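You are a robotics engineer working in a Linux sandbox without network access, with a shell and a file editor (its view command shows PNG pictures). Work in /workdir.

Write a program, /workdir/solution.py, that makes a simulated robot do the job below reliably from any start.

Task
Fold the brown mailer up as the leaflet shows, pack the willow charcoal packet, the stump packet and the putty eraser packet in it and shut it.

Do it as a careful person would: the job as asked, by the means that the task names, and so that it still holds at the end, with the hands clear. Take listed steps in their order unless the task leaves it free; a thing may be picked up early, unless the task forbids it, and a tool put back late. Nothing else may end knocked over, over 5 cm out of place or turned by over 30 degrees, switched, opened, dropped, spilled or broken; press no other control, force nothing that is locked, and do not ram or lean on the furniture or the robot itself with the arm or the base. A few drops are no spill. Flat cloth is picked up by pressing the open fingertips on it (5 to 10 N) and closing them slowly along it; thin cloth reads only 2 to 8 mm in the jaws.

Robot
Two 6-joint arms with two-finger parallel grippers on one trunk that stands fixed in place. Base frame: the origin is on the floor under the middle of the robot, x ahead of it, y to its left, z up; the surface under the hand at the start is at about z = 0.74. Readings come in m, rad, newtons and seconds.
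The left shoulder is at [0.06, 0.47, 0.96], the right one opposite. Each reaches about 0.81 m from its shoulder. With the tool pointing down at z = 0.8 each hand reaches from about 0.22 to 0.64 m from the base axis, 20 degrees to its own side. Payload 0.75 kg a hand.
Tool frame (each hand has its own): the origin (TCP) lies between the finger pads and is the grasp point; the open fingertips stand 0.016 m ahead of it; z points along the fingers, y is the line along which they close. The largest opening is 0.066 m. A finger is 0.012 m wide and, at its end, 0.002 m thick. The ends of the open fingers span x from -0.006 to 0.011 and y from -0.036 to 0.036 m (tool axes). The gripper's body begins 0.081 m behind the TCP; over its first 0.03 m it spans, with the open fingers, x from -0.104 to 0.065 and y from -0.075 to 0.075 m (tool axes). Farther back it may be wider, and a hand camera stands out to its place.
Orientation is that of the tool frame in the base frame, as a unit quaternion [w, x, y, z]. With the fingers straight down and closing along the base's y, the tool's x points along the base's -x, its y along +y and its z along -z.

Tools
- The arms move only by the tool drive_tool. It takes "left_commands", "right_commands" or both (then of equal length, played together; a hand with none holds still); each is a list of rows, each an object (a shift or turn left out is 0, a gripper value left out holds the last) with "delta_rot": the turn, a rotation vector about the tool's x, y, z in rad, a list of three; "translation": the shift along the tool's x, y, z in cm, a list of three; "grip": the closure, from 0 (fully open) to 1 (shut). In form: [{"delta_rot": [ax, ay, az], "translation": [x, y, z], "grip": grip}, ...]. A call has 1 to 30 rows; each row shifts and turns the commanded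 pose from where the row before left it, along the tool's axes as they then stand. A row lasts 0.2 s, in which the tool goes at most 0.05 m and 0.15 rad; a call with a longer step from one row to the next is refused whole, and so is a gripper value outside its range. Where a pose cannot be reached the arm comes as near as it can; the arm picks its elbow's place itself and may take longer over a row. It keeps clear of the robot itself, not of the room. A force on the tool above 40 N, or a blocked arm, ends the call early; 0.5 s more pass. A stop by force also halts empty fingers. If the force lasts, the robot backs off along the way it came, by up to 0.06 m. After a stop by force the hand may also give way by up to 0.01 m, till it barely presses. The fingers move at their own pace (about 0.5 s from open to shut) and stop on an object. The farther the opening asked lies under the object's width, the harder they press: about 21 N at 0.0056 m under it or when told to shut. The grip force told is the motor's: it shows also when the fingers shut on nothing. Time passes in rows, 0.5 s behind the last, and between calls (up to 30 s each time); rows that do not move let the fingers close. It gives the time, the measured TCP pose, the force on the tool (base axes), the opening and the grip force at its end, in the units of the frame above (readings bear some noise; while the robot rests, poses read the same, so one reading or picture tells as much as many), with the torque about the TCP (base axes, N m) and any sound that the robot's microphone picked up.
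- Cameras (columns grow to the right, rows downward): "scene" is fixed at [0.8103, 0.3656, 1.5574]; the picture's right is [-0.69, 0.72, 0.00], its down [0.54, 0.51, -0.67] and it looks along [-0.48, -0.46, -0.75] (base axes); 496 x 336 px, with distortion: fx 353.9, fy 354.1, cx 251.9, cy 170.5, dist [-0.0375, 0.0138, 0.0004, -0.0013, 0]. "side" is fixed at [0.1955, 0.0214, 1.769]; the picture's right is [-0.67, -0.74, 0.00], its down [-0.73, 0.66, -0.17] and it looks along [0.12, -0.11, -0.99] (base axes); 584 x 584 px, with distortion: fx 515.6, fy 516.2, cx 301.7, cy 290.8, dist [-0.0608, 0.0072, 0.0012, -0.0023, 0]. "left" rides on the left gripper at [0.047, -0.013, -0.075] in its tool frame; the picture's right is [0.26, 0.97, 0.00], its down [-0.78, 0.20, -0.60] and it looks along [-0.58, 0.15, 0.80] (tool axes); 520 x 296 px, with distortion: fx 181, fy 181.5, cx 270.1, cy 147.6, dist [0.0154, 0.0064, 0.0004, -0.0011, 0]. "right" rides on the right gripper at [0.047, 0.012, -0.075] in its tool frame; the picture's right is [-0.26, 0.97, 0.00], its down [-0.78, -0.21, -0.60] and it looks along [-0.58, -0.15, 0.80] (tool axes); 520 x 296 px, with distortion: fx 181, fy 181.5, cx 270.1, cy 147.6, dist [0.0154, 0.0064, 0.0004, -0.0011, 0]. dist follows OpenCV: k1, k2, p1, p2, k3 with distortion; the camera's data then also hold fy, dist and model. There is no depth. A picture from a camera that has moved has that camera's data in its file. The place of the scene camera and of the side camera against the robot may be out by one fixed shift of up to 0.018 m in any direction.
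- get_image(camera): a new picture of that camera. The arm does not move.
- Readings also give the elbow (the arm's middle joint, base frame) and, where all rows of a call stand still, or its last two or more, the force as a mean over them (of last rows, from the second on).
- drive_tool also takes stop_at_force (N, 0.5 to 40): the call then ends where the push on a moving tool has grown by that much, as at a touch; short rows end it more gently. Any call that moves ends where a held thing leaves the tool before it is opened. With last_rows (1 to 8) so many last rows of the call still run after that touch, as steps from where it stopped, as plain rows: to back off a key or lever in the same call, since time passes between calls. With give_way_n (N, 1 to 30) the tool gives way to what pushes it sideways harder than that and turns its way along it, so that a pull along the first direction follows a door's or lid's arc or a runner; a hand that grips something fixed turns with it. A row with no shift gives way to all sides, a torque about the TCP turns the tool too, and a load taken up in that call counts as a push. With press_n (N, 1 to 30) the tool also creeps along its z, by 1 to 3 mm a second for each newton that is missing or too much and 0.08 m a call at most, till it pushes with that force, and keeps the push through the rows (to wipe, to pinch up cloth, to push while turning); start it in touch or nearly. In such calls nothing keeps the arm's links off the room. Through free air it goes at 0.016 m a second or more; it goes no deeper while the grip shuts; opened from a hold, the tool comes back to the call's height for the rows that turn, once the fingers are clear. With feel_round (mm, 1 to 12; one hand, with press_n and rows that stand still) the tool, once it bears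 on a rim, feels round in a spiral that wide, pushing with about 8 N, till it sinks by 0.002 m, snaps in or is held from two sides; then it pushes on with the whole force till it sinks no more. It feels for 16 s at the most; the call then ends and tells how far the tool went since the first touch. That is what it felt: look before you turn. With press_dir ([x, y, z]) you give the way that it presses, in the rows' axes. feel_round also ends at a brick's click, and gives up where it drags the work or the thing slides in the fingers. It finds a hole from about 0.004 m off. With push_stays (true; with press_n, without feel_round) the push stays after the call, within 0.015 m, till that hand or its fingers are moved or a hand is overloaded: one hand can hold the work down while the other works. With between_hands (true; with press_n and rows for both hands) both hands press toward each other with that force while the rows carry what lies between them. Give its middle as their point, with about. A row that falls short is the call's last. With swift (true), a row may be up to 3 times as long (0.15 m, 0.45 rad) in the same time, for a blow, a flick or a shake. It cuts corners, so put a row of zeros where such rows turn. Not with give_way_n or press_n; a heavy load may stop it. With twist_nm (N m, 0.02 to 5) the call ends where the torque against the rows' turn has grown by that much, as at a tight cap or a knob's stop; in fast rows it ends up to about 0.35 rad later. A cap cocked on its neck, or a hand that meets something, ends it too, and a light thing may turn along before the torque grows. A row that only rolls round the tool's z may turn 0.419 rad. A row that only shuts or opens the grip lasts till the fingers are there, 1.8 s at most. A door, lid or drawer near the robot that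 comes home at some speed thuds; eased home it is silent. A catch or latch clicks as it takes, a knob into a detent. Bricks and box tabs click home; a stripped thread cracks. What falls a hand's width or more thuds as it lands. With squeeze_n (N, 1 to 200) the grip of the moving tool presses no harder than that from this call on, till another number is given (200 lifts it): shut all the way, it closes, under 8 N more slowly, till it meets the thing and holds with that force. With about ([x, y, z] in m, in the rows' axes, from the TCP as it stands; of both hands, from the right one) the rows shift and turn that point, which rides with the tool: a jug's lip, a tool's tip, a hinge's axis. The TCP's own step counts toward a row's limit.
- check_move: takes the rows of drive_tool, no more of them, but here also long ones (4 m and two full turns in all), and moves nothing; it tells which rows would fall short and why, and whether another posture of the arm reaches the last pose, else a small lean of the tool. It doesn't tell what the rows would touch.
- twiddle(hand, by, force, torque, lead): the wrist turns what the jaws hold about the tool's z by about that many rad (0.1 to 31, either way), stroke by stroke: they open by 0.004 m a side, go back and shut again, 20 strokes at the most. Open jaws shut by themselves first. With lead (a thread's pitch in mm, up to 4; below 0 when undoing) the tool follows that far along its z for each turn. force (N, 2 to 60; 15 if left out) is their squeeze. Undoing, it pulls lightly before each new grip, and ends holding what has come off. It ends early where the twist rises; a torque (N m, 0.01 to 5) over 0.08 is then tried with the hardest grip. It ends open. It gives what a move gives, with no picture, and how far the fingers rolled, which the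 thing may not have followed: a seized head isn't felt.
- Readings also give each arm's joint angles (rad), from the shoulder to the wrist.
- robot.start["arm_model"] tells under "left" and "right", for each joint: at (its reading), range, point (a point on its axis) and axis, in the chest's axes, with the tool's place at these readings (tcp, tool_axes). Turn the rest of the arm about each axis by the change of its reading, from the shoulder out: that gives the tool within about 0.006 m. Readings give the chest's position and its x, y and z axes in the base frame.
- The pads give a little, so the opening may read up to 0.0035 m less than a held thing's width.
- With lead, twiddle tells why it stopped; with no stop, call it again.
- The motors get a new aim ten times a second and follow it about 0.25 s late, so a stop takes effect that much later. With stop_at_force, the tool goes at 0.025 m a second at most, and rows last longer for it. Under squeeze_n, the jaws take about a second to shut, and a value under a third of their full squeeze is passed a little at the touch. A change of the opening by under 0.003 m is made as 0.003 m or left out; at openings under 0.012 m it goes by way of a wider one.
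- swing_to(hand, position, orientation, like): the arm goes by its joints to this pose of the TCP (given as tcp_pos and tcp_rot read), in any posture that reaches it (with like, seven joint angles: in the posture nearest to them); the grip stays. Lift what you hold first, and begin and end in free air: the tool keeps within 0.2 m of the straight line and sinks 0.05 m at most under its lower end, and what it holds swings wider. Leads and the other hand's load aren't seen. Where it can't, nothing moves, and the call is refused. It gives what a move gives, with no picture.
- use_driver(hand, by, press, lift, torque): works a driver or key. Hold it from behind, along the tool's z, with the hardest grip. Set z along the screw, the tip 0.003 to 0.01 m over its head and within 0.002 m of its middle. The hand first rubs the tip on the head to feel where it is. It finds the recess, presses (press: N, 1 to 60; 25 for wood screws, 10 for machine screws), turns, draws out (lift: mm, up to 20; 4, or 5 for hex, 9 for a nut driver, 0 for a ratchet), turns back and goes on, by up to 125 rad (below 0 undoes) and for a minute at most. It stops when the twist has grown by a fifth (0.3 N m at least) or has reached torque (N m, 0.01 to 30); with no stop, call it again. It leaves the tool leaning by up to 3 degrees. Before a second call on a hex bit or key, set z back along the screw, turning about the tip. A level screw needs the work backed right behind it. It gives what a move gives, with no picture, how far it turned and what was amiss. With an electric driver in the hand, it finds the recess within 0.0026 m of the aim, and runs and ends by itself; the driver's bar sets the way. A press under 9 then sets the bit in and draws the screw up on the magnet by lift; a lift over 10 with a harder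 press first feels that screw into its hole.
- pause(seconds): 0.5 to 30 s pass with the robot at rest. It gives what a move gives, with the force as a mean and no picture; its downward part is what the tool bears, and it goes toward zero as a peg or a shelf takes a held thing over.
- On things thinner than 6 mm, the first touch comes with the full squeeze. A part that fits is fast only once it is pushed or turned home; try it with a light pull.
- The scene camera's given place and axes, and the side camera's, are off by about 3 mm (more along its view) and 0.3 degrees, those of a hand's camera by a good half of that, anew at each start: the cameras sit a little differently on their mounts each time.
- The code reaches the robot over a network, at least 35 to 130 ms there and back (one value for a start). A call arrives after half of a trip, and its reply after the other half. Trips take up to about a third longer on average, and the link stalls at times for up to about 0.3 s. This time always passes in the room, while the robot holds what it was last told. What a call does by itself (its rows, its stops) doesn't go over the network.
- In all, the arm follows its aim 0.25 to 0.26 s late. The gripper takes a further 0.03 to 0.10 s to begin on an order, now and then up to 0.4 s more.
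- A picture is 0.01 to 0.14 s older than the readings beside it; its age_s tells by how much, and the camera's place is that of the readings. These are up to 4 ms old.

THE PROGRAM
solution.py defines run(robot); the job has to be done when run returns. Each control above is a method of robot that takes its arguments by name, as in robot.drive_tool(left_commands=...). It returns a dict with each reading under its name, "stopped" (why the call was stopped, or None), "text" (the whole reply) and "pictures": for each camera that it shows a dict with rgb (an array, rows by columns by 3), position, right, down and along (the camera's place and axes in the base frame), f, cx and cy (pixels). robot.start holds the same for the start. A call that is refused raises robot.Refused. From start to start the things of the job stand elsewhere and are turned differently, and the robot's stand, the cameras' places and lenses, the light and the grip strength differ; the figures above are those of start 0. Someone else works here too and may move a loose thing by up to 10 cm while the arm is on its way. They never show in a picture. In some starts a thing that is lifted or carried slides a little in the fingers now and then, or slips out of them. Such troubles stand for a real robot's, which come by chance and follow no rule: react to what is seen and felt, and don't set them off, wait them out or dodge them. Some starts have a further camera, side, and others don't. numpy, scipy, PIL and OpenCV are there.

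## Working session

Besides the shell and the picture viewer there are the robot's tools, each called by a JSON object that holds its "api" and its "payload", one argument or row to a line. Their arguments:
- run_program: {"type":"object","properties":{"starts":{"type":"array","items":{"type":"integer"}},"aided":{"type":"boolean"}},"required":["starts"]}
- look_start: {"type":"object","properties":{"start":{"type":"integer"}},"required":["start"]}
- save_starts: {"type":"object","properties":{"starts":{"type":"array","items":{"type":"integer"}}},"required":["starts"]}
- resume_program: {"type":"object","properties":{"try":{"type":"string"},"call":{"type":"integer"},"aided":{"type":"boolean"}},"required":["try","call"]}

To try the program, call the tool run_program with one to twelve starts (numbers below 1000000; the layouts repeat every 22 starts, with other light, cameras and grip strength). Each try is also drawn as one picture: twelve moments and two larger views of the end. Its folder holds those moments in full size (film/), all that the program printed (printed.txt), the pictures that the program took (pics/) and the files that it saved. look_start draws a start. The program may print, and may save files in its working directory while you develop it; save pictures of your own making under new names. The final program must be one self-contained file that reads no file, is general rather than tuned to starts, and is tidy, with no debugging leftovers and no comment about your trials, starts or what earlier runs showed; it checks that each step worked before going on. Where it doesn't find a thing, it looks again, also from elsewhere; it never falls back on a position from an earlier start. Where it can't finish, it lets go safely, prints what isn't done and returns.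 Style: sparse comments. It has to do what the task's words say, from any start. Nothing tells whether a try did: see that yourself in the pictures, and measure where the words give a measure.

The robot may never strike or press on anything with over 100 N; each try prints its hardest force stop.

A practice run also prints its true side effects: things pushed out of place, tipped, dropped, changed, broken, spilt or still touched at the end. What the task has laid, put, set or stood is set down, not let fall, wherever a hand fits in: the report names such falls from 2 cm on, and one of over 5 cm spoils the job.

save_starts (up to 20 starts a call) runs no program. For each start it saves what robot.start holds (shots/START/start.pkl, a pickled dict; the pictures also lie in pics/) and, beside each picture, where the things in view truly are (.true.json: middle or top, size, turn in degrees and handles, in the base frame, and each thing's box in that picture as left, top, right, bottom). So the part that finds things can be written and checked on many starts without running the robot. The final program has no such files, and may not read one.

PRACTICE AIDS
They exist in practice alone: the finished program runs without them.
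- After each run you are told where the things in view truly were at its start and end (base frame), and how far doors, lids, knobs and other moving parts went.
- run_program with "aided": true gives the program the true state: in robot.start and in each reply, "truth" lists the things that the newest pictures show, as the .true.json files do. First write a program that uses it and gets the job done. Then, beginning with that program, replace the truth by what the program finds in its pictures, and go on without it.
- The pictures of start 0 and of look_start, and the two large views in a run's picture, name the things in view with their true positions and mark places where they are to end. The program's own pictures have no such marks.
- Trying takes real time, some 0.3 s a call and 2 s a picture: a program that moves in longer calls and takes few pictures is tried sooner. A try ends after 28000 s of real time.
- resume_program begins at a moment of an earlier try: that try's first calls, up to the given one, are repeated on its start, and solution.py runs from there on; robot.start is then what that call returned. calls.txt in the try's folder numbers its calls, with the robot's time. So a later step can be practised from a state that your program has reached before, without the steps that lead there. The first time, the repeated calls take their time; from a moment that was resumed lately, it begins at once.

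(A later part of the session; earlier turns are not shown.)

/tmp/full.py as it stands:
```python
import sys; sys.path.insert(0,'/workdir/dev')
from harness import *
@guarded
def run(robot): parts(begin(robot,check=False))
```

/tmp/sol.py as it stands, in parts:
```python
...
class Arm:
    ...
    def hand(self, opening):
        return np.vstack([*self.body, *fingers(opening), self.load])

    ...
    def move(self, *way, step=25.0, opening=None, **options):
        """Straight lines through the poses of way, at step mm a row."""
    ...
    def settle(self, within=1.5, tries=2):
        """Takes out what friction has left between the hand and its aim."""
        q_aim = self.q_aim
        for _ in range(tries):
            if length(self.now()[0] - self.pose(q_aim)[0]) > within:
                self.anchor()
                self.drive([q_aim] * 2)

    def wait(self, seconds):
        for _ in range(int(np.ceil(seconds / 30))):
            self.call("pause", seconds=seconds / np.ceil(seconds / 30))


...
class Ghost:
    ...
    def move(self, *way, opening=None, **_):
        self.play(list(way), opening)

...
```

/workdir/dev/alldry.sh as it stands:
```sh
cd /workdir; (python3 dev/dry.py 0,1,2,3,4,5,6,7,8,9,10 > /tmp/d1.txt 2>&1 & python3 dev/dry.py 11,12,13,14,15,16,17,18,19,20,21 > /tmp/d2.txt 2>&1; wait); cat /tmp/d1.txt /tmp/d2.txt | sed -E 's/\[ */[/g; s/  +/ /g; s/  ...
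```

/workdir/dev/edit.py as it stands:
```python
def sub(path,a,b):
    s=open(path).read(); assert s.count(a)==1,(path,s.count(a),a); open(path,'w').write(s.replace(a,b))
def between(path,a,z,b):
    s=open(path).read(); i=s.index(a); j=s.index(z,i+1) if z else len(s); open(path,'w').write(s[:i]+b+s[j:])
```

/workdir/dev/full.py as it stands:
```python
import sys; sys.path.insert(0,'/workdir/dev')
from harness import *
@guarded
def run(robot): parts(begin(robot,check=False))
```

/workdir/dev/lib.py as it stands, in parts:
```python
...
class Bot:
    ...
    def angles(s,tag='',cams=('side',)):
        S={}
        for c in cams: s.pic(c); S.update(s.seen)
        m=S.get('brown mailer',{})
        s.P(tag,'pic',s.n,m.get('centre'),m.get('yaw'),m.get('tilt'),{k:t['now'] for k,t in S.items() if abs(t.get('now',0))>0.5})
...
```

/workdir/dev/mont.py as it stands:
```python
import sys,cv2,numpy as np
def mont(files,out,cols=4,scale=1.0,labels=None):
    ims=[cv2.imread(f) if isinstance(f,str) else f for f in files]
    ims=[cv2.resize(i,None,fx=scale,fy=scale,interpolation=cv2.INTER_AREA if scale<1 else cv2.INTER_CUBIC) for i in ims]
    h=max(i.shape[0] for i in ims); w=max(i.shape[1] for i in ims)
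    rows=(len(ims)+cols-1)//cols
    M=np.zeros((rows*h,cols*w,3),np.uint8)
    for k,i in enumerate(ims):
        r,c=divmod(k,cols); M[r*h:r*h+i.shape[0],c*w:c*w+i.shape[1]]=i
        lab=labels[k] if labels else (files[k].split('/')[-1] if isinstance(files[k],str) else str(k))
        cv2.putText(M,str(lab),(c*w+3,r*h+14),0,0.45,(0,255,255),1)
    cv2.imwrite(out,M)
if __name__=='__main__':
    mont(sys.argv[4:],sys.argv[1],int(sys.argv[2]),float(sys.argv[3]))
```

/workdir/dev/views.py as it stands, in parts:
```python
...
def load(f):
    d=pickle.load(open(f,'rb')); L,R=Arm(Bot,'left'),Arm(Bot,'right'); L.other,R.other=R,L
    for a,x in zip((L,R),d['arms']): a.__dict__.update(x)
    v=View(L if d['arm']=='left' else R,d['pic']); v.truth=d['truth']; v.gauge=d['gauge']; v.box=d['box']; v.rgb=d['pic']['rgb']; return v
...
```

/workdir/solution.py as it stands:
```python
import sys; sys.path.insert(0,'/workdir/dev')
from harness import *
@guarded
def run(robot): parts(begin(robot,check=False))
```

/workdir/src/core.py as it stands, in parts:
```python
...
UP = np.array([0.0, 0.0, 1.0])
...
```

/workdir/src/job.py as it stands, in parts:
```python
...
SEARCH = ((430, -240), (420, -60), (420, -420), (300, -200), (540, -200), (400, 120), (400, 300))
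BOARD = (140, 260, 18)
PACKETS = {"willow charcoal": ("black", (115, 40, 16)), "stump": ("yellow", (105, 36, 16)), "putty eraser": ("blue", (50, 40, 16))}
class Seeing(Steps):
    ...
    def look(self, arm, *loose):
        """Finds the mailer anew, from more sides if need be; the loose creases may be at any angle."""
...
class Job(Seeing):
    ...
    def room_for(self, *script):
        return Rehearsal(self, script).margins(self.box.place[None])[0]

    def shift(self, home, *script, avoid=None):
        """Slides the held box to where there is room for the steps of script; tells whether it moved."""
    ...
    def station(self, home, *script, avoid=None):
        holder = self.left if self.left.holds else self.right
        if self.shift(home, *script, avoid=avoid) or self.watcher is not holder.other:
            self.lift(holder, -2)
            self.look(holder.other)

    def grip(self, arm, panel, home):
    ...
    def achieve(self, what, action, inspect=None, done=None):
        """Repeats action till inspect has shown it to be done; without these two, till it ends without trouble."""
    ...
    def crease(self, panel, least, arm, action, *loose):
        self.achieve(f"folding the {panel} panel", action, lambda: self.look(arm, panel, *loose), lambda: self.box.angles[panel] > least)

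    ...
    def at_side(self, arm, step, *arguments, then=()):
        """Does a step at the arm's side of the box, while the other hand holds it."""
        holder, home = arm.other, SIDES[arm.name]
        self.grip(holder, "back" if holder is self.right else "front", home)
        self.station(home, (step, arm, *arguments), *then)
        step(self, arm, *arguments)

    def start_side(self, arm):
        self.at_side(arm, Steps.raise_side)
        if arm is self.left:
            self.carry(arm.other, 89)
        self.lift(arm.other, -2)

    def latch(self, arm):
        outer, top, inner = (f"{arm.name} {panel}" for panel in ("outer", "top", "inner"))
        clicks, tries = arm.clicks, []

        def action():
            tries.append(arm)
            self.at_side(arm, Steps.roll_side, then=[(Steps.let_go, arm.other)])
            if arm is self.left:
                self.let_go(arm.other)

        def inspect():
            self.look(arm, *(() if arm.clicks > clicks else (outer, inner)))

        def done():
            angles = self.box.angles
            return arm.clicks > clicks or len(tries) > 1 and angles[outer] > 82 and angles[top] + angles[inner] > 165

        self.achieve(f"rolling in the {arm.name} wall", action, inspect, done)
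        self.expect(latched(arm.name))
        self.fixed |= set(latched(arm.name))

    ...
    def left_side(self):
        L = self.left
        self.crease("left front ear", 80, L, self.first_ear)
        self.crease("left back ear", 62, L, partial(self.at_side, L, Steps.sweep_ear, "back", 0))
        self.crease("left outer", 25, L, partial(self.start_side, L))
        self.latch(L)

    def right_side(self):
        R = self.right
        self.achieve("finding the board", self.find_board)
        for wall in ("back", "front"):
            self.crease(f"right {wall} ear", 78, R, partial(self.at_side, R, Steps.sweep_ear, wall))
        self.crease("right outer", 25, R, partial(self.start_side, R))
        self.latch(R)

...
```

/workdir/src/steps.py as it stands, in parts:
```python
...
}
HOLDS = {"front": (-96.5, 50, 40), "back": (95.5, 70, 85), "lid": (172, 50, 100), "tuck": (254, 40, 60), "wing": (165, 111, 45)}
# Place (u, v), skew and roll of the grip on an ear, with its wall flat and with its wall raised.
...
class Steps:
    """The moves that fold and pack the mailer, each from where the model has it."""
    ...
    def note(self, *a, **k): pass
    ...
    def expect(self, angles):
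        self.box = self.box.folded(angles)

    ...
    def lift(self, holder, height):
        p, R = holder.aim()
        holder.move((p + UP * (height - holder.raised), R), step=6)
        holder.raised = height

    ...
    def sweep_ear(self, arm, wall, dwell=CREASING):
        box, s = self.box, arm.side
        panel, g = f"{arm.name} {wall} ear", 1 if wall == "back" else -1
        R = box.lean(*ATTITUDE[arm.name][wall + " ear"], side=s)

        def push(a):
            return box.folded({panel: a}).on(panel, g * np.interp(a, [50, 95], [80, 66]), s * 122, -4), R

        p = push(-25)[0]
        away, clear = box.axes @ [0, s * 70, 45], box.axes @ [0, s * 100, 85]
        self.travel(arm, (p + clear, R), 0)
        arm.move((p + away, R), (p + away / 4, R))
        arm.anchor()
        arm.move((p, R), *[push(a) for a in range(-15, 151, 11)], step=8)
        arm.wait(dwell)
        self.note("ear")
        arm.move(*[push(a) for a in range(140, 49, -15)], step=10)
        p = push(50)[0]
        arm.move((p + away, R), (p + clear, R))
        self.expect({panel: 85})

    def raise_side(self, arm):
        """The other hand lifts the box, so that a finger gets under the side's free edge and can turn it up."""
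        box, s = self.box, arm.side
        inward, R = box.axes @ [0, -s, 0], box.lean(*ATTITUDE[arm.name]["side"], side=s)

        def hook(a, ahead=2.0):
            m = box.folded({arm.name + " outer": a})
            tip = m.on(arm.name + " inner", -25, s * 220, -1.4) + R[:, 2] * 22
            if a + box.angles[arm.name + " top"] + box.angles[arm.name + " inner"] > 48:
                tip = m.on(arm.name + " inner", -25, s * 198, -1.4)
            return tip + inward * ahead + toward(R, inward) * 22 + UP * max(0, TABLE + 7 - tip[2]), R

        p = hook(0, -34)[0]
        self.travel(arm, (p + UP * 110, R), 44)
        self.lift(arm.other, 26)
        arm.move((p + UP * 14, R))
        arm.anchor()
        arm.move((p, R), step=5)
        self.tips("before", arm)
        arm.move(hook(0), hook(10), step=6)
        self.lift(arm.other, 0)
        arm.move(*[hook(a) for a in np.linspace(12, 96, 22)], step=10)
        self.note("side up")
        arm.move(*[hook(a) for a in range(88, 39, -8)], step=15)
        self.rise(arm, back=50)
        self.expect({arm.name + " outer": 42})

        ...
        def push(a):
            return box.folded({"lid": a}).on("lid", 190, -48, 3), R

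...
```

```bash
cd /workdir; python3 - <<'EOF'
import sys; sys.path.insert(0,'/workdir/dev')
from edit import *
S='/workdir/src/steps.py'; J='/workdir/src/job.py'
sub(S,'"front": (-96.5, 50, 40)','"front": (-98, 37, 40)')
between(S,'''        arm.move((p, R), *[push(a) for a in range(-15, 151, 11)], step=8)''','''    def raise_side''','''        arm.move((p, R), *[push(a) for a in range(-12, 154, 11)], step=8)
        arm.settle(3, 1)
        arm.wait(dwell)
        self.note("ear")
        p = push(125)[0]
        arm.move(push(139), (p, R), (p + UP * 60, R), step=7)
        arm.move((p + clear + UP * 25, R))
        self.expect({panel: 86})

''')
sub(J,'''        holder = self.left if self.left.holds else self.right
        if self.shift(home, *script, avoid=avoid) or self.watcher is not holder.other:
            self.lift(holder, -2)
            self.look(holder.other)
''','''        """As shift, and leaves the box's place freshly seen by the free hand."""
        holder = self.left if self.left.holds else self.right
        for _ in range(3):
            if not self.shift(home, *script, avoid=avoid) and self.watcher is holder.other:
                return
            self.lift(holder, -2)
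            self.look(holder.other)
            if self.room_for(*script) > 4:
                return
''')
sub(J,'partial(self.at_side, L, Steps.sweep_ear, "back", 0))','partial(self.at_side, L, Steps.sweep_ear, "back", 12))')
sub(J,'''        for wall in ("back", "front"):
            self.crease(f"right {wall} ear", 78, R, partial(self.at_side, R, Steps.sweep_ear, wall))
        self.crease("right outer", 25, R, partial(self.start_side, R))
''','''        self.crease("right back ear", 78, R, self.right_ear)
        self.achieve("folding the right ears", self.right_ear, lambda: self.look(R, *RIGHT_EARS), lambda: self.least(RIGHT_EARS) > 78)
        self.crease("right outer", 25, R, self.start_right_side, *RIGHT_EARS)
''')
sub(J,'''    def latch(self, arm):''','''    def least(self, panels):
        return min(self.box.angles[panel] for panel in panels)

    def right_ear(self):
        self.at_side(self.right, Steps.sweep_ear, "back" if self.box.angles["right back ear"] <= 78 else "front")

    def start_right_side(self):
        """An ear that stands out would block the rising wall."""
        if self.least(RIGHT_EARS) <= 78:
            self.right_ear()
        else:
            self.start_side(self.right)

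    def latch(self, arm):''')
sub(J,'''BOARD = (140''','''RIGHT_EARS = ("right back ear", "right front ear")
BOARD = (140''')
EOF
sh dev/alldry.sh
```

```text
start 0 margins 15 21 17 9 12 17 16 14 15 16 17 26 15 18 15 18 15 18 12 time 1001
start 1 margins 16 21 16 18 17 11 13 21 17 17 26 15 18 15 18 15 18 11 time 977
start 2 margins 15 21 17 9 12 17 16 14 15 18 17 26 15 18 15 18 15 18 12 time 997
start 3 margins 15 14 16 18 17 16 14 15 18 17 26 15 18 15 18 15 18 12 time 970
start 4 margins 15 14 16 18 17 16 9 22 11 17 26 15 18 15 18 15 18 12 time 967
start 5 margins 15 14 16 17 16 13 6 21 15 17 26 15 18 15 18 15 18 14 time 978
 right back ear right_ear/sweep_ear | room 5 [401. -99. 778.]
start 6 margins 15 21 17 9 12 17 16 14 15 14 17 26 15 18 15 18 15 18 12 time 991
start 7 margins 15 14 16 18 17 16 14 15 16 17 26 15 18 15 18 15 18 12 time 965
start 8 margins 24 15 21 17 9 12 17 16 14 15 18 17 26 15 18 15 18 15 18 12 time 999
start 9 margins 15 14 16 18 17 16 14 15 22 17 26 15 18 15 18 15 18 12 time 962
start 10 margins 16 21 16 16 15 16 14 15 23 17 26 4 4 4 15 17 15 17 14 time 985
start 11 margins 15 14 16 18 17 16 14 15 16 17 26 15 18 15 18 15 18 12 time 970
start 12 margins 15 14 16 18 17 16 14 14 18 17 26 15 18 15 18 15 18 12 time 967
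start 13 margins 15 14 16 16 15 15 11 14 14 17 26 15 18 14 14 12 12 13 time 1006
start 14 margins 16 21 16 17 16 11 9 21 18 17 26 15 18 15 18 15 18 10 time 977
start 15 margins 24 15 21 17 9 12 17 16 13 14 21 17 26 15 18 15 18 15 17 12 time 1026
start 16 margins 15 21 17 9 12 17 16 14 15 14 17 26 15 18 15 18 15 18 12 time 988
start 17 margins 15 14 16 18 17 16 14 15 24 17 26 15 18 15 18 15 18 12 time 962
start 18 margins 16 21 12 18 17 4 4 7 10 10 9 17 15 17 15 16 15 16 7 time 991
 rolling in the left wall roll_side | room 5 [190. 230. 830.]
 rolling in the left wall let_go | room 3 [349. -67. 776.]
start 19 margins 15 14 16 18 17 16 14 15 15 17 26 15 18 15 18 15 22 12 time 968
start 20 margins 15 14 16 16 15 8 13 16 13 15 15 15 18 15 18 14 14 8 time 995
start 21 margins 15 14 16 16 15 14 5 14 10 17 26 15 18 15 18 15 18 11 time 973
 right back ear right_ear/sweep_ear | room 5 [353. -68. 778.]
```

```bash
cd /workdir; python3 - <<'EOF'
import sys; sys.path.insert(0,'/workdir/dev')
from edit import *
J='/workdir/src/job.py'
sub(J,'self.start_right_side, *RIGHT_EARS)','self.start_right_side, "right inner", *RIGHT_EARS)')
sub(J,'partial(self.start_side, L))','partial(self.start_side, L), "left inner")')
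EOF
python3 dev/dry.py 3; cp dev/full.py solution.py
```

```text
start 3  margins 15 14 16 18 17 16 14 15 18 17 26 15 18 15 18 15 18 12 time 970
```

{"api": "run_program", "payload": {
  "starts": [18,35,32,30,42,27],
  "aided": true
}}

```text
start 18: the program ran to its end; ended at 1126 s after 562 calls; force stops 0; side effects: none; picture: runs/088_start18/film.png
truly, at the start (base frame, m): brown mailer middle [0.331, 0.278, 0.741], turned -97.0 degrees; willow charcoal packet middle [0.351, -0.181, 0.766], turned 149.0 degrees; brown mailer inside top [0.335, 0.278, 0.743], turned -97.0 degrees; stump packet middle [0.395, -0.108, 0.766], turned 149.0 degrees; putty eraser packet middle [0.439, -0.035, 0.766], turned 149.0 degrees; goods board middle [0.395, -0.108, 0.749], turned 149.0 degrees; brown mailer right inner wall middle [0.307, 0.091, 0.741], turned to -0.0 degrees (shut 90.0, open 0.0); brown mailer right wall top middle [0.311, 0.125, 0.741], turned to -0.0 degrees (shut 90.0, open 0.0); brown mailer right outer wall middle [0.316, 0.159, 0.741], turned to -0.0 degrees (shut 90.0, open 0.0); brown mailer right back ear middle [0.398, 0.161, 0.741], turned to 0.0 degrees (shut 90.0, open 0.0); brown mailer right lid wing middle [0.481, 0.158, 0.741], turned to 0.0 degrees (shut 90.0, open 0.0); brown mailer back wall middle [0.414, 0.268, 0.741], turned to -0.0 degrees (shut 90.0, open 0.0); brown mailer right front ear middle [0.236, 0.182, 0.741], turned to -0.0 degrees (shut 90.0, open 0.0); brown mailer front wall middle [0.249, 0.289, 0.741], turned to 0.0 degrees (shut 90.0, open 0.0); brown mailer left outer wall middle [0.346, 0.397, 0.741], turned to -0.0 degrees (shut 90.0, open 0.0); brown mailer lid middle [0.494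, 0.257, 0.741], turned to -0.0 degrees (shut 90.0, open 0.0)
truly, at the end (base frame, m): brown mailer middle [0.332, 0.113, 0.741], turned -101.0 degrees; willow charcoal packet middle [0.326, 0.115, 0.751], turned 77.0 degrees; brown mailer inside top [0.336, 0.112, 0.743], turned -101.0 degrees; stump packet middle [0.326, 0.117, 0.767], turned 79.0 degrees; putty eraser packet middle [0.325, 0.114, 0.783], turned 78.0 degrees; brown mailer left wall top middle [0.349, 0.196, 0.804], turned to 91.3 degrees (shut 90.0, open 0.0); brown mailer left front ear middle [0.32, 0.202, 0.772], turned to 89.5 degrees (shut 90.0, open 0.0); brown mailer left outer wall middle [0.349, 0.2, 0.773], turned to 89.6 degrees (shut 90.0, open 0.0); brown mailer left inner wall middle [0.348, 0.193, 0.774], turned to 88.1 degrees (shut 90.0, open 0.0); brown mailer left lid wing middle [0.349, 0.188, 0.779], turned to 89.1 degrees (shut 90.0, open 0.0); brown mailer left back ear middle [0.376, 0.191, 0.771], turned to 89.5 degrees (shut 90.0, open 0.0)
truly, parts that move: brown mailer right inner wall turns from 90 (shut) to 0 (open) degrees: -0 at the start, -0 to 109.4 on the way, 85.4 at the end; brown mailer right wall top turns from 90 (shut) to 0 (open) degrees: -0 at the start, -0 to 98.8 on the way, 94 at the end; brown mailer right outer wall turns from 90 (shut) to 0 (open) degrees: -0 at the start, -2 to 90.5 on the way, 89.6 at the end; brown mailer right back ear turns from 90 (shut) to 0 (open) degrees: 0 at the start, -12.7 to 154.4 on the way, 89.5 at the end; brown mailer right lid wing turns from 90 (shut) to 0 (open) degrees: 0 at the start, 0 to 172 on the way, 103.3 at the end; brown mailer back wall turns from 90 (shut) to 0 (open) degrees: -0 at the start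, -0 to 143.7 on the way, 91.2 at the end; brown mailer right front ear turns from 90 (shut) to 0 (open) degrees: -0 at the start, -22.5 to 154.4 on the way, 89.5 at the end; brown mailer front wall turns from 90 (shut) to 0 (open) degrees: 0 at the start, -0.3 to 146.2 on the way, 89.2 at the end
packing the putty eraser packet: the packet is not in the jaws as it should be

start 35: the program ran to its end; ended at 1196 s after 585 calls; force stops 0; side effects: none; picture: runs/088_start35/film.png
truly, at the start (base frame, m): brown mailer middle [0.404, 0.253, 0.741], turned -87.0 degrees; willow charcoal packet middle [0.52, -0.228, 0.766], turned -165.0 degrees; brown mailer inside top [0.408, 0.254, 0.743], turned -87.0 degrees; stump packet middle [0.498, -0.146, 0.766], turned -165.0 degrees; putty eraser packet middle [0.476, -0.064, 0.766], turned -165.0 degrees; brown mailer back wall middle [0.487, 0.258, 0.741], turned to -0.0 degrees (shut 90.0, open 0.0); brown mailer front wall middle [0.321, 0.249, 0.741], turned to 0.0 degrees (shut 90.0, open 0.0); brown mailer left outer wall middle [0.398, 0.373, 0.741], turned to -0.0 degrees (shut 90.0, open 0.0); brown mailer left back ear middle [0.48, 0.365, 0.741], turned to 0.0 degrees (shut 90.0, open 0.0); brown mailer left front ear middle [0.317, 0.357, 0.741], turned to -0.0 degrees (shut 90.0, open 0.0); brown mailer left wall top middle [0.396, 0.408, 0.741], turned to -0.0 degrees (shut 90.0, open 0.0); brown mailer right outer wall middle [0.409, 0.134, 0.741], turned to -0.0 degrees (shut 90.0, open 0.0); brown mailer right back ear middle [0.49, 0.15, 0.741], turned to 0.0 degrees (shut 90.0, open 0.0); brown mailer lid middle [0.568, 0.262, 0.741], turned to -0.0 degrees (shut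 90.0, open 0.0); brown mailer right front ear middle [0.327, 0.142, 0.741], turned to -0.0 degrees (shut 90.0, open 0.0); brown mailer left inner wall middle [0.394, 0.442, 0.741], turned to -0.0 degrees (shut 90.0, open 0.0)
truly, at the end (base frame, m): brown mailer middle [0.367, 0.09, 0.741], turned -100.0 degrees; willow charcoal packet middle [0.361, 0.094, 0.751], turned -101.0 degrees; brown mailer inside top [0.371, 0.089, 0.743], turned -100.0 degrees; stump packet middle [0.361, 0.096, 0.767], turned -102.0 degrees; putty eraser packet middle [0.362, 0.098, 0.783], turned -102.0 degrees
truly, parts that move: brown mailer back wall turns from 90 (shut) to 0 (open) degrees: -0 at the start, -0 to 142.8 on the way, 91.2 at the end; brown mailer front wall turns from 90 (shut) to 0 (open) degrees: 0 at the start, 0 to 145.2 on the way, 89.2 at the end; brown mailer left outer wall turns from 90 (shut) to 0 (open) degrees: -0 at the start, -0 to 90.5 on the way, 89.6 at the end; brown mailer left back ear turns from 90 (shut) to 0 (open) degrees: 0 at the start, -25.2 to 154.4 on the way, 89.5 at the end; brown mailer left front ear turns from 90 (shut) to 0 (open) degrees: -0 at the start, -23.4 to 155.3 on the way, 89.5 at the end; brown mailer left wall top turns from 90 (shut) to 0 (open) degrees: -0 at the start, -0.1 to 98.4 on the way, 86.1 at the end; brown mailer right outer wall turns from 90 (shut) to 0 (open) degrees: -0 at the start, -0 to 90.5 on the way, 89.6 at the end; brown mailer right back ear turns from 90 (shut) to 0 (open) degrees: 0 at the start, -10.6 to 154.2 on the way, 89.5 at the end
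packing the putty eraser packet: the packet is not in the jaws as it should be

start 32: the program ran to its end; ended at 1182 s after 564 calls; force stops 0; side effects: none; picture: runs/088_start32/film.png
truly, at the start (base frame, m): brown mailer middle [0.347, 0.24, 0.741], turned -87.0 degrees; willow charcoal packet middle [0.527, -0.07, 0.766], turned -18.0 degrees; brown mailer inside top [0.351, 0.24, 0.743], turned -87.0 degrees; stump packet middle [0.501, -0.151, 0.766], turned -18.0 degrees; putty eraser packet middle [0.474, -0.231, 0.766], turned -18.0 degrees; brown mailer back wall middle [0.43, 0.244, 0.741], turned to -0.0 degrees (shut 90.0, open 0.0); brown mailer right outer wall middle [0.353, 0.12, 0.741], turned to -0.0 degrees (shut 90.0, open 0.0); brown mailer front wall middle [0.265, 0.236, 0.741], turned to 0.0 degrees (shut 90.0, open 0.0); brown mailer right back ear middle [0.434, 0.137, 0.741], turned to 0.0 degrees (shut 90.0, open 0.0); brown mailer right front ear middle [0.271, 0.129, 0.741], turned to -0.0 degrees (shut 90.0, open 0.0); brown mailer right wall top middle [0.355, 0.086, 0.741], turned to -0.0 degrees (shut 90.0, open 0.0); brown mailer left outer wall middle [0.341, 0.36, 0.741], turned to -0.0 degrees (shut 90.0, open 0.0); brown mailer left back ear middle [0.423, 0.352, 0.741], turned to 0.0 degrees (shut 90.0, open 0.0); brown mailer lid middle [0.511, 0.248, 0.741], turned to -0.0 degrees (shut 90.0, open 0.0); brown mailer right inner wall middle [0.356, 0.052, 0.741], turned to -0.0 degrees (shut 90.0, open 0.0); brown mailer left front ear middle [0.261, 0.344, 0.741], turned to -0.0 degrees (shut 90.0, open 0.0)
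truly, at the end (base frame, m): brown mailer middle [0.391, 0.099, 0.741], turned -101.0 degrees; willow charcoal packet middle [0.387, 0.105, 0.751], turned 77.0 degrees; brown mailer inside top [0.395, 0.098, 0.743], turned -101.0 degrees; stump packet middle [0.386, 0.108, 0.767], turned 79.0 degrees; putty eraser packet middle [0.386, 0.107, 0.783], turned 79.0 degrees; brown mailer left wall top middle [0.407, 0.183, 0.805], turned to 82.2 degrees (shut 90.0, open 0.0); brown mailer left front ear middle [0.379, 0.188, 0.772], turned to 89.5 degrees (shut 90.0, open 0.0)
truly, parts that move: brown mailer back wall turns from 90 (shut) to 0 (open) degrees: -0 at the start, -0 to 143.7 on the way, 91.2 at the end; brown mailer right outer wall turns from 90 (shut) to 0 (open) degrees: -0 at the start, -0.2 to 90.5 on the way, 89.6 at the end; brown mailer front wall turns from 90 (shut) to 0 (open) degrees: 0 at the start, -0.2 to 145.5 on the way, 89.3 at the end; brown mailer right back ear turns from 90 (shut) to 0 (open) degrees: 0 at the start, -12.7 to 154.9 on the way, 89.5 at the end; brown mailer right front ear turns from 90 (shut) to 0 (open) degrees: -0 at the start, -20.5 to 155.3 on the way, 89.4 at the end; brown mailer right wall top turns from 90 (shut) to 0 (open) degrees: -0 at the start, -0.1 to 98.7 on the way, 93.8 at the end; brown mailer left outer wall turns from 90 (shut) to 0 (open) degrees: -0 at the start, -0 to 90.6 on the way, 89.6 at the end; brown mailer left back ear turns from 90 (shut) to 0 (open) degrees: 0 at the start, -25 to 156.8 on the way, 89.5 at the end
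packing the putty eraser packet: the packet is not in the jaws as it should be

start 30: the program ran to its end; ended at 1135 s after 546 calls; force stops 0; side effects: none; picture: runs/088_start30/film.png
truly, at the start (base frame, m): brown mailer middle [0.353, 0.026, 0.741], turned -128.0 degrees; willow charcoal packet middle [0.334, -0.309, 0.766], turned 94.0 degrees; brown mailer inside top [0.356, 0.023, 0.743], turned -128.0 degrees; stump packet middle [0.419, -0.303, 0.766], turned 94.0 degrees; putty eraser packet middle [0.504, -0.297, 0.766], turned 94.0 degrees; brown mailer back wall middle [0.419, -0.026, 0.741], turned to -0.0 degrees (shut 90.0, open 0.0); brown mailer front wall middle [0.288, 0.077, 0.741], turned to 0.0 degrees (shut 90.0, open 0.0); brown mailer right outer wall middle [0.279, -0.068, 0.741], turned to -0.0 degrees (shut 90.0, open 0.0); brown mailer right back ear middle [0.351, -0.109, 0.741], turned to 0.0 degrees (shut 90.0, open 0.0); brown mailer right front ear middle [0.223, -0.008, 0.741], turned to -0.0 degrees (shut 90.0, open 0.0); brown mailer left outer wall middle [0.427, 0.12, 0.741], turned to -0.0 degrees (shut 90.0, open 0.0); brown mailer right wall top middle [0.257, -0.096, 0.741], turned to -0.0 degrees (shut 90.0, open 0.0); brown mailer left back ear middle [0.484, 0.06, 0.741], turned to 0.0 degrees (shut 90.0, open 0.0); brown mailer lid middle [0.482, -0.076, 0.741], turned to -0.0 degrees (shut 90.0, open 0.0); goods board middle [0.419, -0.303, 0.749], turned 94.0 degrees; brown mailer left front ear middle [0.355, 0.161, 0.741], turned to -0.0 degrees (shut 90.0, open 0.0)
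truly, at the end (base frame, m): brown mailer middle [0.396, 0.098, 0.741], turned -103.0 degrees; willow charcoal packet middle [0.391, 0.104, 0.751], turned 76.0 degrees; brown mailer inside top [0.4, 0.097, 0.743], turned -103.0 degrees; stump packet middle [0.393, 0.101, 0.767], turned 75.0 degrees; putty eraser packet middle [0.392, 0.106, 0.783], turned 76.0 degrees; goods board middle [0.419, -0.303, 0.749], turned 94.0 degrees
truly, parts that move: brown mailer back wall turns from 90 (shut) to 0 (open) degrees: -0 at the start, -0 to 143.1 on the way, 91.2 at the end; brown mailer front wall turns from 90 (shut) to 0 (open) degrees: 0 at the start, -0.3 to 145.2 on the way, 89.2 at the end; brown mailer right outer wall turns from 90 (shut) to 0 (open) degrees: -0 at the start, -0 to 90.5 on the way, 89.6 at the end; brown mailer right back ear turns from 90 (shut) to 0 (open) degrees: 0 at the start, -11.3 to 161.5 on the way, 89.5 at the end; brown mailer right front ear turns from 90 (shut) to 0 (open) degrees: -0 at the start, -19.7 to 153.5 on the way, 89.5 at the end; brown mailer left outer wall turns from 90 (shut) to 0 (open) degrees: -0 at the start, -0 to 90.4 on the way, 89.6 at the end; brown mailer right wall top turns from 90 (shut) to 0 (open) degrees: -0 at the start, -0 to 98.5 on the way, 93.9 at the end; brown mailer left back ear turns from 90 (shut) to 0 (open) degrees: 0 at the start, -22.2 to 151.1 on the way, 89.5 at the end

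start 42: the program ran to its end; ended at 1089 s after 514 calls; force stops 0; side effects: none; picture: runs/088_start42/film.png
truly, at the start (base frame, m): brown mailer middle [0.447, 0.237, 0.741], turned -78.0 degrees; willow charcoal packet middle [0.524, -0.23, 0.766], turned -148.0 degrees; brown mailer inside top [0.451, 0.238, 0.743], turned -78.0 degrees; stump packet middle [0.479, -0.158, 0.766], turned -148.0 degrees; putty eraser packet middle [0.434, -0.086, 0.766], turned -148.0 degrees; brown mailer right front ear middle [0.39, 0.115, 0.741], turned to -0.0 degrees (shut 90.0, open 0.0); goods board middle [0.479, -0.158, 0.749], turned -148.0 degrees; brown mailer front wall middle [0.366, 0.22, 0.741], turned to 0.0 degrees (shut 90.0, open 0.0); brown mailer right outer wall middle [0.473, 0.12, 0.741], turned to -0.0 degrees (shut 90.0, open 0.0); brown mailer right wall top middle [0.48, 0.086, 0.741], turned to -0.0 degrees (shut 90.0, open 0.0); brown mailer right inner wall middle [0.487, 0.053, 0.741], turned to -0.0 degrees (shut 90.0, open 0.0); brown mailer left front ear middle [0.345, 0.325, 0.741], turned to -0.0 degrees (shut 90.0, open 0.0); brown mailer right back ear middle [0.55, 0.15, 0.741], turned to 0.0 degrees (shut 90.0, open 0.0); brown mailer back wall middle [0.529, 0.255, 0.741], turned to -0.0 degrees (shut 90.0, open 0.0); brown mailer left outer wall middle [0.422, 0.355, 0.741], turned to -0.0 degrees (shut 90.0, open 0.0); brown mailer left wall top middle [0.414, 0.389, 0.741], turned to -0.0 degrees (shut 90.0, open 0.0)
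truly, at the end (base frame, m): brown mailer middle [0.389, 0.16, 0.741], turned -100.0 degrees; willow charcoal packet middle [0.385, 0.163, 0.751], turned -101.0 degrees; stump packet middle [0.386, 0.165, 0.767], turned -99.0 degrees; putty eraser packet middle [0.385, 0.161, 0.783], turned -100.0 degrees; brown mailer left wall top middle [0.404, 0.244, 0.805], turned to 89.2 degrees (shut 90.0, open 0.0); brown mailer left front ear middle [0.375, 0.249, 0.772], turned to 89.4 degrees (shut 90.0, open 0.0); brown mailer left outer wall middle [0.404, 0.248, 0.773], turned to 89.6 degrees (shut 90.0, open 0.0); brown mailer left inner wall middle [0.403, 0.241, 0.774], turned to 90.2 degrees (shut 90.0, open 0.0); brown mailer left lid wing middle [0.404, 0.236, 0.779], turned to 89.1 degrees (shut 90.0, open 0.0); brown mailer left back ear middle [0.431, 0.239, 0.771], turned to 89.5 degrees (shut 90.0, open 0.0)
truly, parts that move: brown mailer right front ear turns from 90 (shut) to 0 (open) degrees: -0 at the start, -21.7 to 154.2 on the way, 89.5 at the end; brown mailer front wall turns from 90 (shut) to 0 (open) degrees: 0 at the start, -1 to 145.9 on the way, 89.2 at the end; brown mailer right outer wall turns from 90 (shut) to 0 (open) degrees: -0 at the start, -0 to 90.5 on the way, 89.6 at the end; brown mailer right wall top turns from 90 (shut) to 0 (open) degrees: -0 at the start, -0.1 to 98.6 on the way, 89.6 at the end; brown mailer right inner wall turns from 90 (shut) to 0 (open) degrees: -0 at the start, -0.3 to 109.6 on the way, 89.7 at the end; brown mailer left front ear turns from 90 (shut) to 0 (open) degrees: -0 at the start, -24 to 154.5 on the way, 89.4 at the end; brown mailer right back ear turns from 90 (shut) to 0 (open) degrees: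 0 at the start, -12.6 to 157.4 on the way, 89.5 at the end; brown mailer back wall turns from 90 (shut) to 0 (open) degrees: -0 at the start, -0 to 143.7 on the way, 91.2 at the end

start 27: the program ran to its end; ended at 1049 s after 499 calls; force stops 0; side effects: none; picture: runs/088_start27/film.png
truly, at the start (base frame, m): brown mailer middle [0.404, 0.217, 0.741], turned -92.0 degrees; willow charcoal packet middle [0.368, -0.125, 0.766], turned 8.0 degrees; brown mailer inside top [0.408, 0.216, 0.743], turned -92.0 degrees; stump packet middle [0.379, -0.21, 0.766], turned 8.0 degrees; putty eraser packet middle [0.39, -0.294, 0.766], turned 8.0 degrees; brown mailer right front ear middle [0.318, 0.112, 0.741], turned to -0.0 degrees (shut 90.0, open 0.0); brown mailer front wall middle [0.321, 0.22, 0.741], turned to 0.0 degrees (shut 90.0, open 0.0); brown mailer right outer wall middle [0.399, 0.097, 0.741], turned to -0.0 degrees (shut 90.0, open 0.0); brown mailer right wall top middle [0.398, 0.062, 0.741], turned to -0.0 degrees (shut 90.0, open 0.0); brown mailer right inner wall middle [0.397, 0.028, 0.741], turned to -0.0 degrees (shut 90.0, open 0.0); brown mailer right back ear middle [0.481, 0.106, 0.741], turned to 0.0 degrees (shut 90.0, open 0.0); brown mailer back wall middle [0.487, 0.213, 0.741], turned to -0.0 degrees (shut 90.0, open 0.0); brown mailer left front ear middle [0.326, 0.327, 0.741], turned to -0.0 degrees (shut 90.0, open 0.0); brown mailer left outer wall middle [0.408, 0.336, 0.741], turned to -0.0 degrees (shut 90.0, open 0.0); goods board middle [0.379, -0.21, 0.749], turned 8.0 degrees; brown mailer left wall top middle [0.41, 0.371, 0.741], turned to -0.0 degrees (shut 90.0, open 0.0)
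truly, at the end (base frame, m): brown mailer middle [0.42, 0.068, 0.741], turned -92.0 degrees; willow charcoal packet middle [0.414, 0.073, 0.751], turned 88.0 degrees; stump packet middle [0.415, 0.072, 0.767], turned -93.0 degrees; putty eraser packet middle [0.415, 0.071, 0.783], turned -92.0 degrees; goods board middle [0.379, -0.21, 0.749], turned 8.0 degrees
truly, parts that move: brown mailer right front ear turns from 90 (shut) to 0 (open) degrees: -0 at the start, -20.2 to 155.2 on the way, 89.5 at the end; brown mailer front wall turns from 90 (shut) to 0 (open) degrees: 0 at the start, 0 to 145.3 on the way, 89.2 at the end; brown mailer right outer wall turns from 90 (shut) to 0 (open) degrees: -0 at the start, -0 to 90.5 on the way, 89.6 at the end; brown mailer right wall top turns from 90 (shut) to 0 (open) degrees: -0 at the start, -0.1 to 98.5 on the way, 93.8 at the end; brown mailer right inner wall turns from 90 (shut) to 0 (open) degrees: -0 at the start, -0.3 to 109.5 on the way, 85.5 at the end; brown mailer right back ear turns from 90 (shut) to 0 (open) degrees: 0 at the start, -11.4 to 158.8 on the way, 89.5 at the end; brown mailer back wall turns from 90 (shut) to 0 (open) degrees: -0 at the start, -0.1 to 143.3 on the way, 91.2 at the end; brown mailer left front ear turns from 90 (shut) to 0 (open) degrees: -0 at the start, -22.3 to 159 on the way, 89.4 at the end
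```

```bash
cd /workdir; for d in $(ls -d runs/088_start*); do echo $d $(stat -c '%y' $d/v0*.pkl | sed -n '1p;$p' | cut -c12-19) $(tail -1 $d/log.txt | cut -c1-150); done
```

```text
runs/088_start18 12:51:10 13:23:26 FINISHED t1114
runs/088_start27 12:51:22 13:20:57 FINISHED t1038
runs/088_start30 12:51:09 13:23:15 FINISHED t1122
runs/088_start32 12:51:12 13:25:41 FINISHED t1170
runs/088_start35 12:51:21 13:25:27 FINISHED t1184
runs/088_start42 12:51:12 13:22:38 FINISHED t1078
```

```bash
cd /workdir; for d in runs/088_start*; do echo == $d; grep -n "TROUBLE\|located\|tuck pressed\|heard" $d/log.txt | cut -c1-150 | sed -E 's/ +/ /g'; done; ls runs/088_start18/film | tr '\n' ' '; for s in 18 35 32; do grep -B7 -A12 TROUBLE runs/088_start$s/log.txt | cut -c1-170| sed -E 's/ +/ /g'; echo; done
```

```text
== runs/088_start18
51: call 225 ['heard: click']
82: call 328 ['heard: click']
121:TROUBLE #403 packing the putty eraser packet | Trouble('the packet is not in the jaws as it should be') ['<lambda>:382', 'transfer:368', 'pick:315
154: tuck pressed (325 117 -10.9) back=91 lid=92 tuck=88 z -0 tilt 0 | l [166.2 22.4 -1.9] [219.5 22. -13.5] w 54.6 | r [ 125.9 -152.1 -146.1] 
155:located 2 0.78 0.71 5.73
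156:located 3 0.75 0.90 5.82
== runs/088_start27
46: call 208 ['heard: click']
72: call 299 ['heard: click']
131: tuck pressed (417 70 -1.5) back=91 lid=91 tuck=88 z -0 tilt 0 | l [169.2 22.4 -1.5] [223.7 22.6 -13.6] w 55.8 | r [ 135. -156.3 -145.6] [ 
132:located 2 0.77 0.66 0.79
== runs/088_start30
59: call 261 ['heard: click']
85: call 350 ['heard: click']
143: tuck pressed (393 100 -13.3) back=91 lid=92 tuck=88 z -0 tilt 0 | l [168.3 24.9 -1.8] [222.3 24.5 -13.8] w 55.4 | r [ 131.4 -157.3 -144.7] 
144:located 2 0.84 0.70 5.35
145:located 3 0.77 0.87 5.32
== runs/088_start32
52: call 234 ['heard: click']
78: call 325 ['heard: click']
116:TROUBLE #397 packing the putty eraser packet | Trouble('the packet is not in the jaws as it should be') ['<lambda>:382', 'transfer:368', 'pick:315
147:located 2 0.77 0.24 0.99
151: tuck pressed (387 101 -11.2) back=91 lid=92 tuck=88 z -0 tilt 0 | l [163.6 23.9 -1.2] [218.2 23.4 -13.4] w 55.9 | r [ 124.3 -155.9 -144.7] 
152:located 2 0.80 0.80 5.87
153:located 3 0.74 0.93 5.95
== runs/088_start35
51: call 229 ['heard: click']
79: call 328 ['heard: click']
126:TROUBLE #420 packing the putty eraser packet | Trouble('the packet is not in the jaws as it should be') ['<lambda>:382', 'transfer:368', 'pick:315
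160: tuck pressed (370 84 -10.2) back=91 lid=92 tuck=88 z -0 tilt 0 | l [168. 19.9 -1.7] [222.2 18.5 -13.5] w 55.5 | r [ 133.5 -154.7 -143.3] [
161:located 2 0.76 0.67 6.00
162:located 3 0.72 0.96 5.84
== runs/088_start42
50: call 223 ['heard: click']
76: call 314 ['heard: click']
134: tuck pressed (395 154 -10.6) back=91 lid=92 tuck=88 z -0 tilt 0 | l [170. 22.7 -1. ] [224.2 21.7 -12.5] w 55.4 | r [ 130.9 -152.4 -144.7] 
135:located 2 0.77 0.71 5.95
136:located 3 0.74 1.07 5.82
00_0s.png 01_110s.png 02_284s.png 03_465s.png 04_633s.png 05_721s.png 06_819s.png 07_898s.png 08_971s.png 09_1022s.png 10_1091s.png 11_1126s.png spot putty eraser 0.75 [436.6 -33. 147.4] 18
 err [ 2. -0.8 -1. 0. ] local [ 139. -127.5 0. ]
grasp 4 22 8.43
station [320. 130. -14.] 8.43
look r #396 t818 (318 128 -14.7) ag 0.74 | z -0 tilt 0 err [ 1.6 -1. -0.1] Ltop+4 Linner-4
spot putty eraser 0.95 [435.4 -33.3 148.7] 18
 err [ 0.9 -1.1 0.2 0. ] local [ 154.7 -125.7 0. ]
TROUBLE #403 packing the putty eraser packet | Trouble('the packet is not in the jaws as it should be') ['<lambda>:382', 'transfer:368', 'pick:315']
look r #413 t847 (321 129 -15.3) ag 0.77 | z -0 tilt 0 err [ 1.5 -1.3 -0.3] Linner-3
spot putty eraser
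spot putty eraser
board [ 385.7 -114.5 149.2] 0.75
spot putty eraser 0.84 [ 394.9 -108. 149.2] 18
 err [ 1.7 -1.4 0.8 0. ] local [ 134.2 -209.3 0. ]
grasp 1 22 15
station [320. 112. -7.] 16.80
look r #426 t862 (323 112 -7.1) ag 0.73 | z -0 tilt 0 err [ 1.9 -0.9 -0.1] Linner-3
spot putty eraser 0.96 [ 394.7 -107.6 148.8] 18
 err [ 1.5 -1.1 0.3 0. ] local [ 98.3 -208.9 0. ]
 down #438 (321 113 -6.9) tips [17.5 3.5 40.8] [-21.5 3.7 41.1] w 39.0 err [-0.9 -0.9 -0.9] F [-1.8, -2.6, 2.9]

spot putty eraser 0.77 [474.3 -71.6 16.2] 18
 err [-2.8 -0.4 1.8 0. ] local [ 122.1 -149. 0. ]
grasp 2 28 11.81
station [390. 94. 14.] 11.81
look r #414 t875 (386 95 14.6) ag 0.78 | z 1 tilt 0 err [-0.1 -0.1 -0.7] Ltop+10 Linner-11 Rtop+7 Rinner-7
spot putty eraser 0.95 [473.4 -73.1 14.5] 18
 err [-3.7 -1.8 0.2 0. ] local [ 41.6 -184.7 0. ]
TROUBLE #420 packing the putty eraser packet | Trouble('the packet is not in the jaws as it should be') ['<lambda>:382', 'transfer:368', 'pick:315']
look r #430 t903 (386 96 14.6) ag 0.78 | z -0 tilt 0 err [-0.4 -0.1 -0.4] Ltop+10 Linner-10 Rtop+7
spot putty eraser
spot putty eraser
board [ 494.6 -155.9 14.1] 0.94
spot putty eraser 0.89 [ 465.9 -150.7 8.5] 18
 err [-3.3 -1.5 0.1 0. ] local [ 15.1 -258.7 0. ]
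grasp 1 22 15
station [376. 94. 0.] 17.63
look r #443 t919 (377 92 0.2) ag 0.81 | z 2 tilt 1 err [-0.1 0.4 -0.1] Ltop+10 Linner-10 Rtop+7 Rinner-7
spot putty eraser 0.95 [ 464.3 -150.6 8.3] 18
 err [-4.8 -1.5 -0. 0. ] local [ 86. -242.8 0. ]
 down #456 (379 91 0.3) tips [16.6 7.3 42.4] [-22.7 7.4 42.3] w 39.3 err [1.1 1.4 0.6] F [7.1, 11.4, 5.8]

board [ 498.1 -150.8 161.7] 0.91
spot putty eraser 0.93 [ 471.5 -230.8 161.1] 18
 err [ 3.4 -0.2 -0.7 0. ] local [ 166.8 -325.8 0. ]
grasp 1 22 15
station [341.3 111.3 -6.3] 16.71
spot putty eraser 0.98 [ 474.4 -225. 162.4] 18
 err [-0.7 -5.3 -0.4 0. ] local [ 169.1 -319.8 0. ]
TROUBLE #397 packing the putty eraser packet | Trouble('the packet is not in the jaws as it should be') ['<lambda>:382', 'transfer:368', 'pick:315']
look r #407 t879 (341 111 -6.2) ag 0.76 | z -0 tilt 0 err [ 0.8 -1.4 -0.3] Ltop+12 Linner-12
spot putty eraser
spot putty eraser
board [ 497.9 -150.6 161.7] 0.92
spot putty eraser 0.90 [ 511.8 -170.5 163.2] 18
 err [ 3.5 -0.8 -0.5 0. ] local [ 200.1 -261.6 0. ]
grasp 1 22 15
station [341.4 111.2 -6.2] 16.78
look r #419 t894 (342 111 -5.7) ag 0.76 | z 1 tilt 0 err [ 1.2 -1. -0.2] Ltop+12 Linner-12
spot putty eraser 0.98 [ 512. -172. 163.5] 18
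 err [ 3.7 -2.2 -0.3 0. ] local [ 197.1 -264.4 0. ]
 down #432 (341 110 -5.7) tips [17.2 4.7 41.1] [-22.1 4.3 41.1] w 39.3 err [-0.1 -0.6 -0.7] F [-11.4, -20.3, 1.9]
```

```bash
cd /workdir; python3 - <<'EOF'
import sys,pickle,glob; sys.path[:0]=['/workdir/src','/workdir/dev']
from harness import *
from mont import mont
import cv2
ims=[]
for r in sorted(glob.glob('runs/088_start*')):
    f=sorted(glob.glob(r+'/v0*.pkl'))
    for g in (f[-2],f[-1]):
        im=cv2.cvtColor(np.uint8(pickle.load(open(g,'rb'))['pic']['rgb']),cv2.COLOR_RGB2BGR); ims.append(im[0:150,170:370])
mont(ims,'v/a.png',4,1.7,[r[-2:] for r in sorted(glob.glob('runs/088_start*')) for _ in (0,1)])
EOF
grep -h "pressed #\|^look r.*ear\|Rbe=.*Rfe=\|Router=.*ag\|Louter=.*ag" runs/088_start*/log.txt | cut -c1-130 | sed -E 's/ +/ /g'
```

```text
look l #205 t456 (319 256 -14.2) Louter=41 Linner=6 ag 0.84 | z 1 tilt 0 err [ 0.6 -2. -0.1] Linner+4 Rfe+4
 pressed #232 [90.4 86.7 92.6] tab [80.68, 0.7] w 6.6 at [-2.9 82.4 67.4] f/b 90 89 tilt 0 
look r #278 t642 (316 218 -0.7) Rbe=92 Rfe=89 ag 0.85 | z -0 tilt 0 err [ 2.1 -0.2 -0.3] Ltop+6 Linner-6 Rfe-3
look r #293 t667 (315 216 -0.3) Router=43 Rinner=4 Rbe=90 Rfe=92 ag 0.88 | z -0 tilt 0 err [ 1.6 -0.3 -0.2] Ltop+6 Linner-6
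 pressed #329 [90.5 94.1 85.2] tab [-80.7, -0.2] w 6.0 at [ 4.9 -78.5 69.2] f/b 91 90 tilt 0 
look l #188 t428 (376 166 -7.0) Louter=41 Linner=5 ag 0.82 | z 1 tilt 0 err [-0.6 -1.6 -0.2] Linner+3 Rfe+3
 pressed #215 [90.4 94.3 85.2] tab [80.92, -0.21] w 5.6 at [-4.9 84.8 66. ] f/b 90 90 tilt 0 
look r #254 t607 (366 177 -0.6) Rbe=92 Rfe=88 ag 0.80 | z -0 tilt 0 err [ 0.6 0.8 -0.3] Ltop+8 Linner-9 Rfe-5
look r #274 t638 (384 166 22.0) Router=42 Rinner=4 Rbe=92 Rfe=85 ag 0.87 | z -0 tilt 0 err [-0.1 1.4 -0.4] Ltop+8 Linner-9 Rfe-8 
 pressed #300 [90.4 94. 85.3] tab [-80.7, -0.18] w 5.3 at [ -0.5 -80.1 68.8] f/b 91 90 tilt 0 
look l #241 t520 (397 147 -7.8) Louter=41 Linner=4 ag 0.85 | z 1 tilt 0 err [ 1.4 -1.2 -0.2] Linner+3
 pressed #268 [90.4 94. 85.3] tab [80.7, -0.18] w 4.2 at [-2.3 83.4 67.1] f/b 90 90 tilt 0 
look r #309 t700 (377 113 -0.4) Rbe=94 Rfe=87 ag 0.84 | z -0 tilt 0 err [ 0.7 1.5 -0.5] Rfe-5
look r #324 t725 (378 112 0.4) Router=42 Rinner=5 Rbe=93 Rfe=86 ag 0.83 | z -0 tilt 0 err [ 0.8 1.2 -0.4] Rfe-6 Rbe-4
 pressed #351 [90.5 94. 85.3] tab [-80.7, -0.19] w 7.0 at [ 1.6 -80.5 68.6] f/b 91 90 tilt 0 
look l #214 t483 (373 202 -21.0) Louter=40 Linner=6 ag 0.82 | z 2 tilt 1 err [-0.8 -2.3 -0.4] Linner+5
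 pressed #241 [90.4 81.3 98. ] tab [80.75, 1.34] w 5.9 at [-2.7 83.1 66.3] f/b 90 89 tilt 0 
look r #285 t668 (374 110 -2.0) Rbe=91 Rfe=90 ag 0.87 | z -0 tilt 0 err [ 2.4 -0.6 -0.4] Ltop+12 Linner-13 Rfe-4
look r #300 t694 (376 114 -0.4) Router=42 Rinner=4 Rbe=90 Rfe=92 ag 0.82 | z -0 tilt 0 err [ 2.2 -0.6 -0.2] Ltop+12 Linner-13 Rbe-
 pressed #327 [90.5 94. 85.3] tab [-80.7, -0.19] w 5.5 at [ 4.3 -81.2 70.2] f/b 91 90 tilt 0 
look l #210 t466 (372 220 -13.2) Louter=40 Linner=6 ag 0.79 | z 1 tilt 0 err [-0.8 -2.6 -0.3] Linner+4
 pressed #236 [90.4 83.3 96. ] tab [80.72, 1.1] w 6.3 at [-6.3 82.4 67.2] f/b 90 89 tilt 0 
look r #282 t650 (362 185 -8.4) Rbe=90 Rfe=91 ag 0.88 | z -0 tilt 0 err [ 0.7 0.9 -0.2] Ltop+10 Linner-11
look r #302 t681 (329 112 0.7) Router=42 Rinner=4 Rbe=88 Rfe=90 ag 0.83 | z 1 tilt 0 err [-0.3 0.7 -0.3] Ltop+10 Linner-11 Rbe-4
 pressed #329 [90.4 86.9 92.4] tab [-80.68, 0.67] w 5.3 at [ 2.5 -81.8 67.2] f/b 91 90 tilt 0 
look l #203 t453 (391 202 -14.0) Louter=41 Linner=4 ag 0.79 | z 1 tilt 0 err [-0.2 -2.2 -0.3] front-10 Rfe+4 Rbe-3
 pressed #230 [90.4 89. 90.3] tab [80.68, 0.42] w 4.6 at [-2.9 82.8 66.6] f/b 90 90 tilt 0 
look r #273 t633 (390 186 -7.1) Rbe=92 Rfe=90 ag 0.84 | z -0 tilt 0 err [ 0.2 0.3 -0.3] Ltop+5 Linner-5
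look r #288 t659 (387 182 -7.1) Router=43 Rinner=4 Rbe=92 Rfe=91 ag 0.86 | z -0 tilt 0 err [ 0.4 -0.2 -0.2] Ltop+5 Linner-5
 pressed #315 [90.5 89.6 89.8] tab [-80.79, 0.34] w 5.5 at [ 0.6 -81.5 68.8] f/b 91 90 tilt 0 
```

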